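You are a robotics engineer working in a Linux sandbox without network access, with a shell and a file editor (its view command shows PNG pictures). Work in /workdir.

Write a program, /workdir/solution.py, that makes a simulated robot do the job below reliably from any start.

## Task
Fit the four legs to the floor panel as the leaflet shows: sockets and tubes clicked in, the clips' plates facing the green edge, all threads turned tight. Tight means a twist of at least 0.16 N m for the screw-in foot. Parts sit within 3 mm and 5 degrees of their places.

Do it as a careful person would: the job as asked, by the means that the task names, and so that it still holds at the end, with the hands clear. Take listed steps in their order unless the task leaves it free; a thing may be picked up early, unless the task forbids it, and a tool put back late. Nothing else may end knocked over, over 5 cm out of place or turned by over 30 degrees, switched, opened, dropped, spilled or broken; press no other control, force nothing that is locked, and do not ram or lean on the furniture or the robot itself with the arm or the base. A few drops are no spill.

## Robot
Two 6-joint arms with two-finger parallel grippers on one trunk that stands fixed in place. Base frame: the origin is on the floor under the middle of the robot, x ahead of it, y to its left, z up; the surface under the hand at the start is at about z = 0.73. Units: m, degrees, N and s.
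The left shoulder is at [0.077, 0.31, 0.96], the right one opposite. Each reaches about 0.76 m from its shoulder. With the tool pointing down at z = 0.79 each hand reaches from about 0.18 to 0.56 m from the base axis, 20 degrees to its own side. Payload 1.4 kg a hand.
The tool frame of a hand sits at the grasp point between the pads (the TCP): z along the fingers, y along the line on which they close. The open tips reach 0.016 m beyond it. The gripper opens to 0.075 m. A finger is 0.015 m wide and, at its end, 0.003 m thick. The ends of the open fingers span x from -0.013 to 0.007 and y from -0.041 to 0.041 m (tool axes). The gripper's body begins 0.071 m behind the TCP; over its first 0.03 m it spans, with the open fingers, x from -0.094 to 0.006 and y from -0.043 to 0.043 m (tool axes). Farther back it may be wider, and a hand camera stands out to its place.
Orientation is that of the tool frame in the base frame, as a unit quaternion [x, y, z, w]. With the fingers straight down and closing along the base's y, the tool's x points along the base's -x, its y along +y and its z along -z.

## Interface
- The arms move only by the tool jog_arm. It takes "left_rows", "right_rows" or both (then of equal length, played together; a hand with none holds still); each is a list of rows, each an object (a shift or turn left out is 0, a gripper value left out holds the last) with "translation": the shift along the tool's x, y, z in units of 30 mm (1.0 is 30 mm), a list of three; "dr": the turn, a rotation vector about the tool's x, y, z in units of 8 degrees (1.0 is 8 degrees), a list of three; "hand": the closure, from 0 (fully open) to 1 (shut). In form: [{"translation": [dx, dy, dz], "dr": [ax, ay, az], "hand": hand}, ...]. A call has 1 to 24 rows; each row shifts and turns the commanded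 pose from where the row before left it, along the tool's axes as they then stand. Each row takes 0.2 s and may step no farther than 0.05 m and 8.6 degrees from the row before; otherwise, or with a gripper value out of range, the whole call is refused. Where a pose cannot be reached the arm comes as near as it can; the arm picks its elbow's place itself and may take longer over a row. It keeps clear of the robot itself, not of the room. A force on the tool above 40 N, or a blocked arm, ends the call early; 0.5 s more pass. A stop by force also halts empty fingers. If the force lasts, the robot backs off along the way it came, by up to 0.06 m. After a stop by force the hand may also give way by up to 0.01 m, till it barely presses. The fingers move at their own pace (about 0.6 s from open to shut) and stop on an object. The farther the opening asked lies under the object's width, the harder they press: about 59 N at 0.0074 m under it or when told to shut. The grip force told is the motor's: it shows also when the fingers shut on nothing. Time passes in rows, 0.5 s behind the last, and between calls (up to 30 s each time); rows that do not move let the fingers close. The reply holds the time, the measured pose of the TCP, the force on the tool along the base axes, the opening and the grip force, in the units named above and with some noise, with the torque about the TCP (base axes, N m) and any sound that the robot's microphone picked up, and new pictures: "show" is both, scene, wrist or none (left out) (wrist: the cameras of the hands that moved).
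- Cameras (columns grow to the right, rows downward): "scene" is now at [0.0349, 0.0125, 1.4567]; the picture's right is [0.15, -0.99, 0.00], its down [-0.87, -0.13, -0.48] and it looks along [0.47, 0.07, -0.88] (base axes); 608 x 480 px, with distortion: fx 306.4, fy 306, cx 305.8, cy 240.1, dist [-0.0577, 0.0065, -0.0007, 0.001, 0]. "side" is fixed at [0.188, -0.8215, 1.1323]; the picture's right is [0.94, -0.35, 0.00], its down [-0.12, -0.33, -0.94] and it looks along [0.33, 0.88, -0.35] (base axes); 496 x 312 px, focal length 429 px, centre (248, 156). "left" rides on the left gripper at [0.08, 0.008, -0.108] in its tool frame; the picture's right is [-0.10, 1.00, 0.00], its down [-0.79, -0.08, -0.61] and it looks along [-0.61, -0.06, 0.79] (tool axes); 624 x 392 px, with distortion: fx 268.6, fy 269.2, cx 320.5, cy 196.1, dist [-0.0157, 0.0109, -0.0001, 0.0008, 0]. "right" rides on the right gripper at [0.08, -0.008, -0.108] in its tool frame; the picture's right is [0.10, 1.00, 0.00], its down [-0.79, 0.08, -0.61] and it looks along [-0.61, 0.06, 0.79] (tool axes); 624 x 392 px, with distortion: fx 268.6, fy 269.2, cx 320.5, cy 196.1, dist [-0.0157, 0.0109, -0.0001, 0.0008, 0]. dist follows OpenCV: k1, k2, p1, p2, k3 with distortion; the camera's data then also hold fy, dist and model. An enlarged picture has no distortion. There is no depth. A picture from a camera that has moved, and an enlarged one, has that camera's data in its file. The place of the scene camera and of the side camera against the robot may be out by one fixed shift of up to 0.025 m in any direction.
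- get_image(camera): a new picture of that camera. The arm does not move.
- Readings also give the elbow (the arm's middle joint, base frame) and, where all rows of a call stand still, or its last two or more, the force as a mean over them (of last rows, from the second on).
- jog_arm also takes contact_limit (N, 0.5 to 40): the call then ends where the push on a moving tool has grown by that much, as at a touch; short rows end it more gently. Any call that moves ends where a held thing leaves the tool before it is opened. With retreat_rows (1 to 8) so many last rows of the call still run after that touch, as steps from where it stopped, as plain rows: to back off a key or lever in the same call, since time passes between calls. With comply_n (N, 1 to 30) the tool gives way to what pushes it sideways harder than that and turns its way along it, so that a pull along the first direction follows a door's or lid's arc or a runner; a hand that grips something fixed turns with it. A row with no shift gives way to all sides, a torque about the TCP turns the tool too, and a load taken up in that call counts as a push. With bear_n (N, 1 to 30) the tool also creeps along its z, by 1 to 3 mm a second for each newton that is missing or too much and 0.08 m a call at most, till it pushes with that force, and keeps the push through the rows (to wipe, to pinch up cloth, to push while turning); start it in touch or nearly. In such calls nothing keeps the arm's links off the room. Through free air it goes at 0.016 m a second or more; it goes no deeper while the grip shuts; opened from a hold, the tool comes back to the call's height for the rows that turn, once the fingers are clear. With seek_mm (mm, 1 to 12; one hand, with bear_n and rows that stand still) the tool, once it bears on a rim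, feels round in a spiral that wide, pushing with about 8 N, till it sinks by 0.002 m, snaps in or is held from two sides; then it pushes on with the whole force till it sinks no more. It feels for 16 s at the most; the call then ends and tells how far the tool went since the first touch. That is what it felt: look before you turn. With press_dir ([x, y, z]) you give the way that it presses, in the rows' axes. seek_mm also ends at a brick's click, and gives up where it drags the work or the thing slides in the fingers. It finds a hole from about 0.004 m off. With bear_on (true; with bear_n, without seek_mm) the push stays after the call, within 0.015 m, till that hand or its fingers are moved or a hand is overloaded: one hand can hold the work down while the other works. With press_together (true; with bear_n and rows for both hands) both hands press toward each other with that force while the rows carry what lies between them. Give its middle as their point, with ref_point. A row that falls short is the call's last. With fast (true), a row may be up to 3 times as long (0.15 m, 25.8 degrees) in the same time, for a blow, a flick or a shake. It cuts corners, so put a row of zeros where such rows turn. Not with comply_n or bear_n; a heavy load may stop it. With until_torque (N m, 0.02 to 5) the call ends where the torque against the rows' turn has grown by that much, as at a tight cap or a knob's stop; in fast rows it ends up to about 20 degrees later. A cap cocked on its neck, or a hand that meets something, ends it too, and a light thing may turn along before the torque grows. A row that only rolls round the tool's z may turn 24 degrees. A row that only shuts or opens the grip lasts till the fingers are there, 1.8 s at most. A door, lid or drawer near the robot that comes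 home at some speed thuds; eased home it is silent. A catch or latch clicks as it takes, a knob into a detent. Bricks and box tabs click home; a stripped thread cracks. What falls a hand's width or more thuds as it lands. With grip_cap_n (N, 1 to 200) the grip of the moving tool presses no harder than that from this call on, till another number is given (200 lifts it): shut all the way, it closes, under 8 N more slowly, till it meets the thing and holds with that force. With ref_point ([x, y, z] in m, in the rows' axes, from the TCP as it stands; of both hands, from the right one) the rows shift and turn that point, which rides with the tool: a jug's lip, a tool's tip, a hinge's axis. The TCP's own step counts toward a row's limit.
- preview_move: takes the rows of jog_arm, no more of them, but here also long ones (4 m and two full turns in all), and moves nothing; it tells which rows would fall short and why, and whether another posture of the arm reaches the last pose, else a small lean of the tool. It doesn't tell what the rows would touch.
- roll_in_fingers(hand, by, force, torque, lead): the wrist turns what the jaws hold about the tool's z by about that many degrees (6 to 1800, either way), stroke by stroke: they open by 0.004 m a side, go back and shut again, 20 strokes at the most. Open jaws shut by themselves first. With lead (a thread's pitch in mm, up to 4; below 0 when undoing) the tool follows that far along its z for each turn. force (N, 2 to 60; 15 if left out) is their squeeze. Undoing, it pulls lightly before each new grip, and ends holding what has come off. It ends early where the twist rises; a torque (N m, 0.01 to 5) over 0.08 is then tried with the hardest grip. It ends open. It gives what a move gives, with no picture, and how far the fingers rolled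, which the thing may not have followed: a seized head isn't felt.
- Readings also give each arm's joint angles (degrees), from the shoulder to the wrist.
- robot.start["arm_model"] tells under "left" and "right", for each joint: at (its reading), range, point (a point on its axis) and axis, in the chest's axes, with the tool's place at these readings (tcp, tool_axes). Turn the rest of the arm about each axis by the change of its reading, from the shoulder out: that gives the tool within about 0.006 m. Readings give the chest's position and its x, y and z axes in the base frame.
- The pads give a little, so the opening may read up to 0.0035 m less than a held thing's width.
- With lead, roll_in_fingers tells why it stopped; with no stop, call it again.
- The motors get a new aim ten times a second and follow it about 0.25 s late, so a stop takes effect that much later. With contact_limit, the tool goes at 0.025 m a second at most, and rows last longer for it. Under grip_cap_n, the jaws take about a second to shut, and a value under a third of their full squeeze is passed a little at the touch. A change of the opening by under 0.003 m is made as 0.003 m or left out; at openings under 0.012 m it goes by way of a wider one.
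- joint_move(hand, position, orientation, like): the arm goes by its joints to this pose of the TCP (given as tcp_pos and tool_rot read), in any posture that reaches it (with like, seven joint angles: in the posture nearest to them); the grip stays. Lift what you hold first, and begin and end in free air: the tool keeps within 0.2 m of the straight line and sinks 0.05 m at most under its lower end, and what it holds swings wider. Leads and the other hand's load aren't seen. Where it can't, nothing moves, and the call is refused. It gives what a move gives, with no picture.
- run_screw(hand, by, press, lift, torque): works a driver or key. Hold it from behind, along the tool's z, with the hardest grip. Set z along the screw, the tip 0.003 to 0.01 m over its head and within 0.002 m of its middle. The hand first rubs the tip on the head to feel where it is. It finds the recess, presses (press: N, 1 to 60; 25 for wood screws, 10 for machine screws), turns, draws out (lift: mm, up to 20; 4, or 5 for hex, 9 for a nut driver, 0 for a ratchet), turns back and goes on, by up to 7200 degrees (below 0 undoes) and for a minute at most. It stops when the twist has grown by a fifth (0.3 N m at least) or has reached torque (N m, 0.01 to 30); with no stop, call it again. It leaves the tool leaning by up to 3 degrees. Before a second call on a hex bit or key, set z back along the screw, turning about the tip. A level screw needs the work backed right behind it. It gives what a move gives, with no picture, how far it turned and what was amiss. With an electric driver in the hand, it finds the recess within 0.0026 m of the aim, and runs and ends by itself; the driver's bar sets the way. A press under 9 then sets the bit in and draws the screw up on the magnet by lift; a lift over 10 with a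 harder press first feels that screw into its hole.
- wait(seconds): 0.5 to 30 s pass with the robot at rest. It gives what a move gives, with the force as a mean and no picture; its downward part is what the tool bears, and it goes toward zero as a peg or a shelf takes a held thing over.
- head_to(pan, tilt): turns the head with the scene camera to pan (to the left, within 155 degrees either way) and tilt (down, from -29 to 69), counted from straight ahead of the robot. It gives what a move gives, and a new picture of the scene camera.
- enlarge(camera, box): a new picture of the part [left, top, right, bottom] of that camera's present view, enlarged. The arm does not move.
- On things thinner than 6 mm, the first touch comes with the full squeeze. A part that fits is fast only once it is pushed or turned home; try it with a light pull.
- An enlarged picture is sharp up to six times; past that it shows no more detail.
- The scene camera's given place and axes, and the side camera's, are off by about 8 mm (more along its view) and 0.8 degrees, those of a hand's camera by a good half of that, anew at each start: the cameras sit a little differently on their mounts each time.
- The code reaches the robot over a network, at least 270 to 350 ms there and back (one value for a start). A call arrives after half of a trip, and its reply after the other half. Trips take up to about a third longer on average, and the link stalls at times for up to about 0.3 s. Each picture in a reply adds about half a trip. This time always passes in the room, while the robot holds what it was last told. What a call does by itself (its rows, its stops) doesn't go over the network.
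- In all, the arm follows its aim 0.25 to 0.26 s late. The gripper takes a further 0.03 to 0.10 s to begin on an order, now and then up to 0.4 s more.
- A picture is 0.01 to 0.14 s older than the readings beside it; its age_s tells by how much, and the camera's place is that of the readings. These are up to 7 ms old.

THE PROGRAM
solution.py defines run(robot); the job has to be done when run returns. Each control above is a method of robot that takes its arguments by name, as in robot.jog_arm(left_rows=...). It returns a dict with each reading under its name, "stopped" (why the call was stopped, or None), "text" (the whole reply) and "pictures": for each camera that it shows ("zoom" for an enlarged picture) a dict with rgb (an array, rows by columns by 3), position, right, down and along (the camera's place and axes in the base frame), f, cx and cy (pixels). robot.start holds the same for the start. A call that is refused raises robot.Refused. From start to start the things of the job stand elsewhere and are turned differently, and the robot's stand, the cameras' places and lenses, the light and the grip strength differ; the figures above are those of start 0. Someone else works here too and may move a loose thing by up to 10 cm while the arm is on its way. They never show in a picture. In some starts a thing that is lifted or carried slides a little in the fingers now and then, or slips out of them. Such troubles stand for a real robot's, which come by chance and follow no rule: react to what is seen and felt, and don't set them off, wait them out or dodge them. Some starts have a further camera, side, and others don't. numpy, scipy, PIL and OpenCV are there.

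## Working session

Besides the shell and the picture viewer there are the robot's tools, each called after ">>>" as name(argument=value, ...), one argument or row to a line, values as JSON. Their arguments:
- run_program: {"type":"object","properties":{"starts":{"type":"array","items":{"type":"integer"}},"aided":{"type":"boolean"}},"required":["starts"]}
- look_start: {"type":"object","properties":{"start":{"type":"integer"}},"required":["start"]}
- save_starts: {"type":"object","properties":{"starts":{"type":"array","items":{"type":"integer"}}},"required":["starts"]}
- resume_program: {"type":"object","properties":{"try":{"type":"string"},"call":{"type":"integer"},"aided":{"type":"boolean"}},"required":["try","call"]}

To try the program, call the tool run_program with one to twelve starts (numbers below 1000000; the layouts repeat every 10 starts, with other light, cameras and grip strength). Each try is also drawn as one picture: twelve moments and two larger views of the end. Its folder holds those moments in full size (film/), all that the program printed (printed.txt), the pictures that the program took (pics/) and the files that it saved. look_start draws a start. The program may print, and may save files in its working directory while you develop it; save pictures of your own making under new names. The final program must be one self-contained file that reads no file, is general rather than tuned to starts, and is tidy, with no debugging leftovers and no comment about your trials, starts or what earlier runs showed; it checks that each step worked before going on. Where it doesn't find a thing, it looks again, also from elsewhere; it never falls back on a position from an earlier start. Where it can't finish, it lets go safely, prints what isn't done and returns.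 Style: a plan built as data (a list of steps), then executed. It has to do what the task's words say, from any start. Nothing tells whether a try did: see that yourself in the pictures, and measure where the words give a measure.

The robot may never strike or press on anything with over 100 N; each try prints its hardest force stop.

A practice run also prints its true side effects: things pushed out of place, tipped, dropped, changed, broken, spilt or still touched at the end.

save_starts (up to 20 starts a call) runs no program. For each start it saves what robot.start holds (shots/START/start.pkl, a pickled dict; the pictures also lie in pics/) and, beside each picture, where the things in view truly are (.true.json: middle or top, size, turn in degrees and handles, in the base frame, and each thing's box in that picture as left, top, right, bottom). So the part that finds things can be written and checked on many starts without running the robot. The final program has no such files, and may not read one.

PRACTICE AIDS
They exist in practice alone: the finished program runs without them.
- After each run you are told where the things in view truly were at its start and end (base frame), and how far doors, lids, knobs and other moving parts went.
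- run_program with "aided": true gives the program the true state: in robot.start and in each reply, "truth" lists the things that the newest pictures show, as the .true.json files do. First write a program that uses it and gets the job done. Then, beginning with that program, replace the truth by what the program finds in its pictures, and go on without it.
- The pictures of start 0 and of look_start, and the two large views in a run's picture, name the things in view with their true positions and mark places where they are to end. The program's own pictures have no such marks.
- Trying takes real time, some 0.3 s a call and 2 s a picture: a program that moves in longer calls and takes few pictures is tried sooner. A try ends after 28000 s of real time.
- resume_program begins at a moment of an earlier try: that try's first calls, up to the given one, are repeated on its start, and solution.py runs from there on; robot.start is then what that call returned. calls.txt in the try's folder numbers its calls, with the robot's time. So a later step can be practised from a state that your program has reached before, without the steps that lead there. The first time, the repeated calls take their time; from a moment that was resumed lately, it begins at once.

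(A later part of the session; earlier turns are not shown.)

View /workdir/v/b.png

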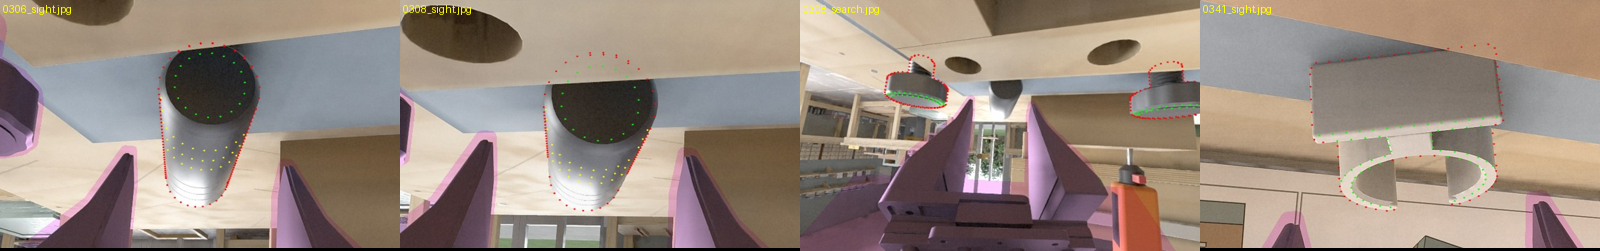

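View /workdir/v/a.png

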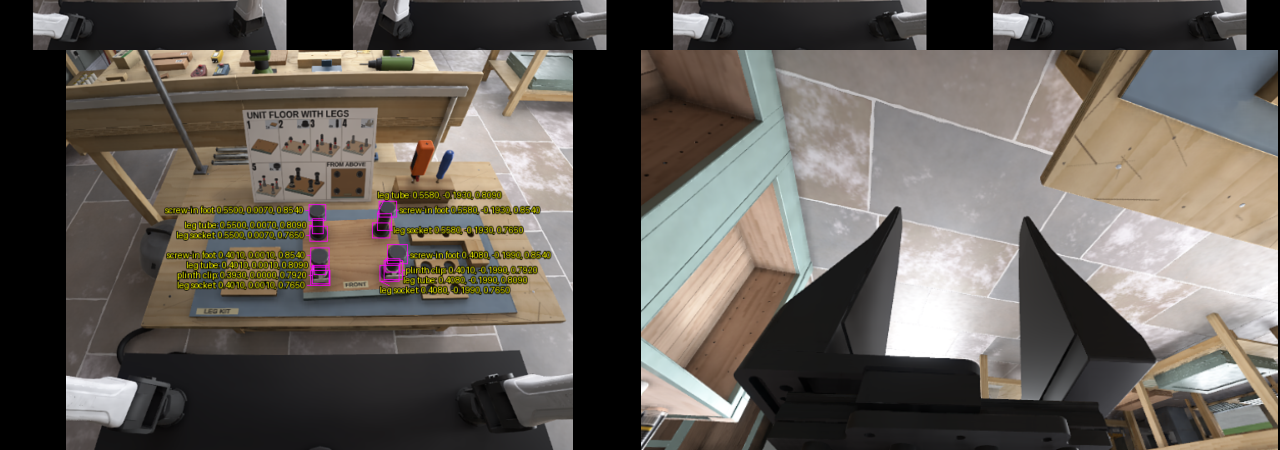

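```bash
cd /workdir; ls; wc -c src/*; ls runs | tail -20
```

```text
__pycache__
cal1.py
cal2.py
cal3.py
cal4.py
cal5.py
clipfit.py
data
det.py
dev.py
ed.py
exp
hv.py
ik1.py
ik2.py
lg.sh
mk.sh
mont.py
pics
pl.py
runs
shots
solution.py
src
start0
t.py
t2.py
t3.py
t4.py
tr.py
v
  5180 src/a_base.py
 12512 src/b_shapes.py
 26827 src/c_vision.py
  8054 src/d_world.py
 15613 src/e_arm.py
 18605 src/f_move.py
 16700 src/g_plan.py
 12357 src/h_work.py
  4421 src/i_main.py
120269 total
014_start4
015_start4
016_start4
017_start0
017_start2
017_start4
017_start7
018_start7
019_start7
020_start10
020_start11
020_start12
020_start13
021_start12
022_start15
022_start16
022_start17
022_start18
022_start19
022_start34
```

```bash
cd /workdir; cat src/a_base.py src/b_shapes.py
```

```text
import contextlib
import copy
import itertools
from dataclasses import dataclass

import cv2
import numpy as np
from scipy import ndimage
from scipy.spatial.transform import Rotation

# --------------------------------------------------------------------------------------
# Poses (4 x 4 matrices; metres and radians)
# --------------------------------------------------------------------------------------

DEG = np.pi / 180
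MM = 1e-3
EX, EY, EZ = np.eye(3)
norm = np.linalg.norm


def unit(v):
    v = np.asarray(v, float)
    return v / np.maximum(norm(v, axis=-1, keepdims=True), 1e-12)


def rot(vector):
    return Rotation.from_rotvec(vector).as_matrix()


def rotvec(matrix):
    return Rotation.from_matrix(matrix).as_rotvec()


def pose(R=np.eye(3), p=np.zeros(3)):
    R, p = np.asarray(R, float), np.asarray(p, float)
    T = np.zeros(np.broadcast_shapes(R.shape[:-2], p.shape[:-1]) + (4, 4))
    T[..., :3, :3], T[..., :3, 3], T[..., 3, 3] = R, p, 1
    return T


def shift(x=0.0, y=0.0, z=0.0):
    return pose(p=(x, y, z))


def inverse(T):
    Rt = np.swapaxes(T[..., :3, :3], -1, -2)
    return pose(Rt, -(Rt @ T[..., :3, 3:])[..., 0])


def apply(T, points):
    points = np.asarray(points, float)
    if points.ndim == 1:
        return T[..., :3, :3] @ points + T[..., :3, 3]
    return points @ np.swapaxes(T[..., :3, :3], -1, -2) + T[..., None, :3, 3]


def nudged(T, step):
    """T after a small shift and turn (six numbers) in its own axes."""
    return T @ pose(rot(step[3:]), step[:3])


def between(A, B):
    """The shift and turn, in A's axes, that lead from pose A to pose B."""
    D = inverse(A) @ B
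    return np.concatenate([D[..., :3, 3], rotvec(D[..., :3, :3])], -1)


def angle(u, v):
    return np.arccos(np.clip(np.sum(unit(u) * unit(v), -1), -1, 1))


def swing(u, v):
    """The shortest rotation that turns direction u into direction v."""
    axis = np.cross(u, v)
    if norm(axis) < 1e-9:
        axis = np.cross(u, EX if abs(unit(u)[0]) < 0.9 else EY)
    return rot(unit(axis) * angle(u, v))


def wrap(a):
    return (a + np.pi) % (2 * np.pi) - np.pi


def heading(azimuth):
    return np.stack([np.cos(azimuth), np.sin(azimuth), np.zeros(np.shape(azimuth))], -1)


# --------------------------------------------------------------------------------------
# Arm kinematics
# --------------------------------------------------------------------------------------

SIDES = ("left", "right")
MIRROR = {"left": -1.0, "right": 1.0}
ARM_BASE = {"left": np.array([0.06, 0.3, 0.96]), "right": np.array([0.06, -0.3, 0.96])}
LINKS = np.array([[0.02, 0, 0], [0, 0, 0.264], [-0.06, 0, 0.245],
                  [0, 0, 0.075], [0, 0, 0], [0.044, 0, 0.1653]])
JOINT_AXES = np.array([EZ, EY, EY, EY, EX, EZ])
JOINT_LOW = np.array([-140, -88, 14, -88, -88, -118]) * DEG
JOINT_HIGH = np.array([140, 118, 175, 88, 88, 118]) * DEG


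def chain(side, q):
    """Joint points, joint axes and the tool pose for joint angles q (..., 6)."""
    q = np.asarray(q, float)
    R = np.broadcast_to(np.eye(3), q.shape[:-1] + (3, 3))
    p = np.broadcast_to(ARM_BASE[side], q.shape[:-1] + (3,))
    points, axes = [], []
    for i, axis in enumerate(JOINT_AXES):
        points.append(p)
        axes.append(R @ axis)
        c, s = np.cos(q[..., i, None, None]), np.sin(q[..., i, None, None])
        R = R @ (c * np.eye(3) + s * np.cross(np.eye(3), axis) + (1 - c) * np.outer(axis, axis))
        p = p + R @ LINKS[i]
    return np.stack(points, -2), np.stack(axes, -2), pose(R, p)


def forward(side, q):
    return chain(side, q)[2]


def jacobian(side, q):
    """Base-frame shift of the TCP and turn of the tool for each joint (..., 6, 6)."""
    points, axes, T = chain(side, q)
    return np.swapaxes(np.concatenate([np.cross(axes, T[..., None, :3, 3] - points), axes], -1), -1, -2)


def solve_joints(side, T):
    """Joint angles for tool poses T, and the room left to a joint's end or the arm's full stretch (< 0: none)."""
    R = T[..., :3, :3]
    wrist = T[..., :3, 3] - R @ LINKS[5] - ARM_BASE[side]
    q1 = np.arctan2(wrist[..., 1], wrist[..., 0])
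    out, across = heading(q1), heading(q1 + np.pi / 2)
    q5 = -np.arcsin(np.clip(np.sum(R[..., 2] * across, -1), -1, 1))
    pitch = np.pi - np.arctan2(np.sum(R[..., 2] * out, -1), -R[..., 2, 2])
    q6 = np.arctan2(np.sum(R[..., 0] * across, -1), np.sum(R[..., 1] * across, -1))
    r = np.hypot(wrist[..., 0], wrist[..., 1]) - LINKS[0, 0] - LINKS[3, 2] * np.sin(pitch)
    h = wrist[..., 2] - LINKS[3, 2] * np.cos(pitch)
    upper, fore = norm(LINKS[1]), norm(LINKS[2])
    bend = np.arccos(np.clip((r * r + h * h - upper ** 2 - fore ** 2) / (2 * upper * fore), -1, 1))
    q2 = np.arctan2(r, h) - np.arctan2(fore * np.sin(bend), upper + fore * np.cos(bend))
    q3 = bend + np.arctan2(-LINKS[2, 0], LINKS[2, 2])
    q = np.stack([q1, q2, q3, pitch - q2 - q3, q5, q6], -1)
    room = np.minimum(q - JOINT_LOW, JOINT_HIGH - q).min(-1)
    return q, np.minimum(room, (upper + fore - np.hypot(r, h)) / fore)


def tool_axes(azimuth, lean):
    """Tool axes with level jaws, the fingers leaning from straight down toward the azimuth."""
    return rot(EZ * azimuth) @ rot(EY * (np.pi - lean))


def circle(radius, z, count=16):
    return heading(np.arange(count) * 2 * np.pi / count) * radius + EZ * z


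def corners(xs, ys, zs):
    return np.array(list(itertools.product(xs, ys, zs)), float)


# --------------------------------------------------------------------------------------
# The kit. Places are in the board's frame: origin on the floor under the board's middle,
# the green edge toward -x. Figures in the tables are millimetres.
# --------------------------------------------------------------------------------------

TABLE_TOP, BOARD_TOP, PANEL_TOP = 0.730, 0.739, 0.757
TABLE = np.array([-215, 480, -590, 590, 730]) * MM                  # x from, to; y from, to; top
BOARD = np.array([-190.5, 190, -460, 460, 739]) * MM
PANEL = np.array([-133, 135, -150, 150, 757]) * MM
RACKS = np.array([[-130, 29.7, 215, 375, 753], [-147.3, -18, -325.2, -195.2, 753],
                  [37, 83.2, -412.4, -195.2, 765], [-45, 37, -412.4, -358.6, 765]]) * MM
LEG_PLACES = np.array([[85, -100], [85, 100], [-65, -100], [-65, 100]]) * MM
PANEL_HOLES = [(x, y, PANEL_TOP, 0.0075) for x, y in LEG_PLACES]    # x, y, top, radius
RACK_HOLES = np.array([(x, y, 753, 8) for x in (-95, -5) for y in (250, 340)]
                      + [(x, y, 753, 17.2) for x in (-120, -45) for y in (-295, -225)]
                      + [(x, y, 765, 10.8) for x, y in ((60, -225), (60, -305), (60, -385), (-20, -385))]) * MM
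PANEL_MARKS = [corners((-133, -114), (-150, 150), (739, 757)) * MM,     # the green edge and the label
               corners((-109, -88), (-36, 36), [757]) * MM]
OUTLINE, CREASE, STRIPE, WOOD_EDGE = range(4)


class Polygon:
    """Signed distance to a flat polygon, from a table."""
    CELL, REACH = 0.25 * MM, 0.11

    def __init__(self, points):
        size = int(2 * self.REACH / self.CELL) + 1
        inside = np.zeros((size, size), np.uint8)
        cv2.fillPoly(inside, [np.round((points + self.REACH) / self.CELL * 8).astype(np.int32)], 1, shift=3)
        out, within = (cv2.distanceTransform(m, cv2.DIST_L2, 5) for m in (1 - inside, inside))
        self.table = (out - np.maximum(within - 1, 0)) * np.float32(self.CELL)

    def __call__(self, a, b):
        i, j = (np.clip((v + self.REACH) / self.CELL + 0.5, 0, len(self.table) - 1).astype(np.int32) for v in (a, b))
        return np.maximum(self.table[j, i], np.maximum(abs(a), abs(b)) - self.REACH)


class Shape:
    """A part's solid: convex pieces, a signed distance, and the edges that a camera sees."""
    dark, round = True, True
    carrier = None

    def mounted(self, carrier, height):
        """The same part at a height on another, which hides some of it."""
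        other = copy.copy(self)
        other.carrier, other.lift = carrier, EZ * height
        return other

    def finish(self, pieces, more_points=()):
        self.pieces = pieces
        self.points = np.concatenate([*pieces, *more_points])
        self.middle = (self.points.min(0) + self.points.max(0)) / 2
        self.radius = norm(self.points - self.middle, axis=1).max()

    def edges(self, eye):
        """Points, tangents and kinds of the edges seen from the eye; outlines run with the part on their left."""
        points, tangents, kinds = self.all_edges(eye)
        toward = unit(eye - points)
        left = unit(np.cross(toward, tangents))
        steps = np.arange(1.5 * MM, 2 * self.radius, 1.5 * MM)
        steps = np.concatenate([steps, [0], -steps])[:, None]
        depths = [self.distance((points + left * d)[:, None] + steps * toward[:, None]) for d in (0.6 * MM, -0.6 * MM)]
        ahead = steps[:, 0] > 2.9 * MM
        seen = np.maximum(*(d[:, ahead].min(1) for d in depths)) > -0.1 * MM
        if self.carrier:
            rays = (points + self.lift)[:, None] + np.arange(3 * MM, 0.1, 2 * MM)[:, None] * toward[:, None]
            seen &= self.carrier.distance(rays).min(1) > 0.5 * MM
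        on_left, on_right = (d.min(1) < 0.1 * MM for d in depths)
        outline = on_left != on_right
        tangents = np.where((on_right & outline)[:, None], -tangents, tangents)
        facing = norm(np.cross(toward, tangents), axis=1) > 0.25
        keep = seen & facing & np.where(outline, kinds != STRIPE, kinds != OUTLINE)
        return points[keep], tangents[keep], np.where(outline, OUTLINE, kinds)[keep]


class Turned(Shape):
    """A part that is round about its z, from its profile of (radius, z, kind of edge)."""

    def __init__(self, profile, stripes=()):
        profile = np.array(profile, float)
        self.profile = profile[:, :2] * MM
        self.section = Polygon(np.concatenate([self.profile, self.profile[::-1] * [-1, 1]]))
        self.walls = [(a, b) for a, b in zip(self.profile, self.profile[1:]) if b[1] - a[1] > 1.9 * MM]
        rings = [(r * MM, z * MM, k) for r, z, k in list(profile) + [s + (STRIPE,) for s in stripes]]
        rings = [(circle(r, z, int(r / (0.6 * MM))), k) for r, z, k in rings]
        self.ring_points = np.concatenate([p for p, _ in rings])
        self.ring_kinds = np.concatenate([[k] * len(p) for p, k in rings]).astype(int)
        self.finish([np.concatenate([circle(*a), circle(*b)]) for a, b in self.walls],
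                    [circle(a[0], z) for a, b in self.walls for z in np.arange(a[1] + 0.012, b[1] - 0.004, 0.012)])

    def distance(self, p):
        return self.section(np.hypot(p[..., 0], p[..., 1]), p[..., 2])

    def all_edges(self, eye):
        points, tangents = [self.ring_points], [unit(np.cross(EZ, self.ring_points))]
        for (r, low), (r_high, high) in self.walls:
            if abs(r - r_high) < 1e-6 and norm(eye[:2]) > 1.5 * r:
                for sign in (-1, 1):
                    side = r * heading(np.arctan2(eye[1], eye[0]) + sign * np.arccos(r / norm(eye[:2])))
                    z = np.arange(low + 1.5 * MM, high - MM, 3 * MM)
                    points.append(side + z[:, None] * EZ)
                    tangents.append(np.tile(EZ, (len(z), 1)))
        points = np.concatenate(points)
        return points, np.concatenate(tangents), np.pad(self.ring_kinds, (0, len(points) - len(self.ring_kinds)))


class Clip(Shape):
    """An open ring round z, with a neck and a plate toward -x."""
    dark, round = False, False

    def __init__(self, outer=21.2, inner=18.2, gap=26, neck=5, back=-30.5, front=-34.0, half=21, height=18):
        self.height = height * MM
        arc = np.linspace(gap * DEG, np.pi - neck / outer, 15)
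        inside = np.linspace(np.pi, gap * DEG, 15)
        side = np.concatenate([heading(inside)[:, :2] * inner, heading(arc)[:, :2] * outer,
                               [[back, neck], [back, half], [front, half], [front, 0]]]) * MM
        plan = np.concatenate([side, side[-2:0:-1] * [1, -1]])
        self.section = Polygon(plan)
        points, tangents = [], []
        for a, b in zip(plan, np.roll(plan, -1, 0)):
            count = max(1, int(norm(b - a) / (3 * MM)))
            for t, z in itertools.product((np.arange(count) + 0.5) / count, (0, self.height)):
                points.append([*(a + t * (b - a)), z])
                tangents.append([*unit(b - a), 0])
        self.rims, self.rim_tangents = np.array(points), np.array(tangents)
        self.posts = np.array([[x, s * half] for x in (back, front) for s in (-1, 1)]) * MM
        self.outer = outer * MM
        ring = np.linspace(gap * DEG, 2 * np.pi - gap * DEG, 11)
        pieces = [np.array([heading(a) * r + EZ * z for a in pair for r in (inner, outer) for z in (0, height)])
                  for pair in zip(ring, ring[1:])]
        pieces += [corners((back, -inner), (-neck, neck), (0, height)), corners((front, back), (-half, half), (0, height))]
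        self.finish([piece * MM for piece in pieces])

    def distance(self, p):
        return np.maximum(self.section(p[..., 0], p[..., 1]), abs(p[..., 2] - self.height / 2) - self.height / 2)

    def all_edges(self, eye):
        sides = self.outer * heading(np.arctan2(eye[1], eye[0]) + np.array([-1, 1]) * 84 * DEG)
        posts = np.concatenate([self.posts, sides[self.section(sides[:, 0], sides[:, 1]) < MM, :2]])
        posts = np.array([[x, y, z] for x, y in posts for z in np.linspace(0.15, 0.85, 5) * self.height])
        near_rim = (self.rims[:, 2] > 0) == (eye[2] > 0)
        kinds = np.concatenate([np.where(near_rim, CREASE, OUTLINE), np.full(len(posts), OUTLINE)])
        return np.concatenate([self.rims, posts]), np.concatenate([self.rim_tangents, np.tile(EZ, (len(posts), 1))]), kinds


class Woodwork:
    """The upper edges of boards and the rims of their holes; they run with the wood on their left."""
    dark = False

    def __init__(self, blocks, holes, mat=None):
        points, tangents = [], []
        for block, sign in [(b, 1) for b in blocks] + ([] if mat is None else [(mat, -1)]):
            x0, x1, y0, y1, z = block
            ring = np.array([[x0, y0, z], [x1, y0, z], [x1, y1, z], [x0, y1, z]])
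            for a, b in zip(ring, np.roll(ring, -1, 0)):
                t = np.arange(4 * MM, norm(b - a) - 3 * MM, 10 * MM)
                points.append(a + t[:, None] * unit(b - a))
                tangents.append(np.tile(sign * unit(b - a), (len(t), 1)))
        for x, y, z, r in holes:
            points.append(circle(r, z, 14) + [x, y, 0])
            tangents.append(-np.cross(EZ, circle(1, 0, 14)))
        self.points, self.tangents = np.concatenate(points), np.concatenate(tangents)

    def edges(self, eye):
        return self.points, self.tangents, np.full(len(self.points), WOOD_EDGE)


SOCKET_PROFILE = [(6, -11, OUTLINE), (7.3, -9.7, OUTLINE), (7.3, 0, OUTLINE), (26, 0, OUTLINE), (27.9, 1.1, OUTLINE),
                  (28, 3.4, CREASE), (21.5, 4, CREASE), (20.5, 7, OUTLINE), (20.5, 26, CREASE), (17.7, 26, CREASE)]
SHAPES = {
    "socket": Turned(SOCKET_PROFILE + [(16.5, 4, OUTLINE)]),
    "tube": Turned([(14, 0, OUTLINE), (16, 2, OUTLINE), (16, 93, OUTLINE), (14.5, 95, OUTLINE), (11, 95, CREASE),
                    (11, 65, OUTLINE)], stripes=[(16, 60), (16, 70), (16, 80)]),
    "foot": Turned([(8, -22, OUTLINE), (9.7, -20, OUTLINE), (9.7, 0, OUTLINE), (22, 0, OUTLINE), (23.5, 1.5, OUTLINE),
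                    (23.5, 14.5, OUTLINE), (22, 16, CREASE), (19.2, 16, OUTLINE), (19.2, 17, CREASE)]),
    "clip": Clip(),
}
END_FOR_END = pose(rot(EX * np.pi), 2 * SHAPES["tube"].middle)
LEG = Turned(SOCKET_PROFILE[3:] + [(16, 26, OUTLINE), (16, 97, OUTLINE), (14.5, 99, OUTLINE), (11, 99, CREASE),
                                   (11, 69, OUTLINE)], stripes=[(16, 64), (16, 74), (16, 84)])
MOUNTED = {"socket": SHAPES["socket"], "tube": SHAPES["tube"].mounted(SHAPES["socket"], 0.004),
           "clip": SHAPES["clip"].mounted(LEG, 0.026), "foot": SHAPES["foot"].mounted(LEG, 0.104)}
FIXTURE_EDGES = Woodwork(RACKS, RACK_HOLES, BOARD)
PANEL_EDGES = Woodwork([PANEL], PANEL_HOLES)


def ground(points, panel=np.eye(4), slack=0.0, holes=False):
    """Height of the woodwork under points. With slack, its raised pieces count as that much smaller."""
    height = np.full(points.shape[:-1], TABLE_TOP)
    for p, blocks, bores in ((points, (BOARD, *RACKS), RACK_HOLES), (apply(inverse(panel), points), [PANEL], PANEL_HOLES)):
        x, y = p[..., 0], p[..., 1]
        for x0, x1, y0, y1, top in blocks:
            height[(x > x0 + slack) & (x < x1 - slack) & (y > y0 + slack) & (y < y1 - slack)] = top
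        for hole_x, hole_y, _, radius in bores if holes else ():
            height[np.hypot(x - hole_x, y - hole_y) < radius + slack] = BOARD_TOP
    return height


class Fingers:
    """The outline of the two fingers in the tool's frame, as the hand's camera sees it."""
    dark, round = True, False
    middle = np.zeros(3)
    EDGE = np.array([[-38.4, 0, -31.2], [-20.7, 0, -3.1], [-5.7, 0, 15.2], [4.9, 0, 15.3], [5.8, 1.5, 15.2],
                     [6.7, 2.2, 13.2], [7.3, 6.4, -13.5], [8.5, 12.7, -31.8]]) * MM

    def __init__(self, width):
        points, tangents = [], []
        for a, b in zip(self.EDGE, self.EDGE[1:]):
            count = max(2, int(norm(b - a) / (2 * MM)))
            points.append(a + EY * width / 2 + (np.arange(count)[:, None] + 0.5) / count * (b - a))
            tangents.append(np.tile(unit(a - b), (count, 1)))
        points, tangents = np.concatenate(points), np.concatenate(tangents)
        self.points = np.concatenate([points, points * [1, -1, 1]])
        self.tangents = np.concatenate([tangents, tangents * [-1, 1, -1]])

    def edges(self, eye):
        return self.points, self.tangents, np.full(len(self.points), OUTLINE)
```

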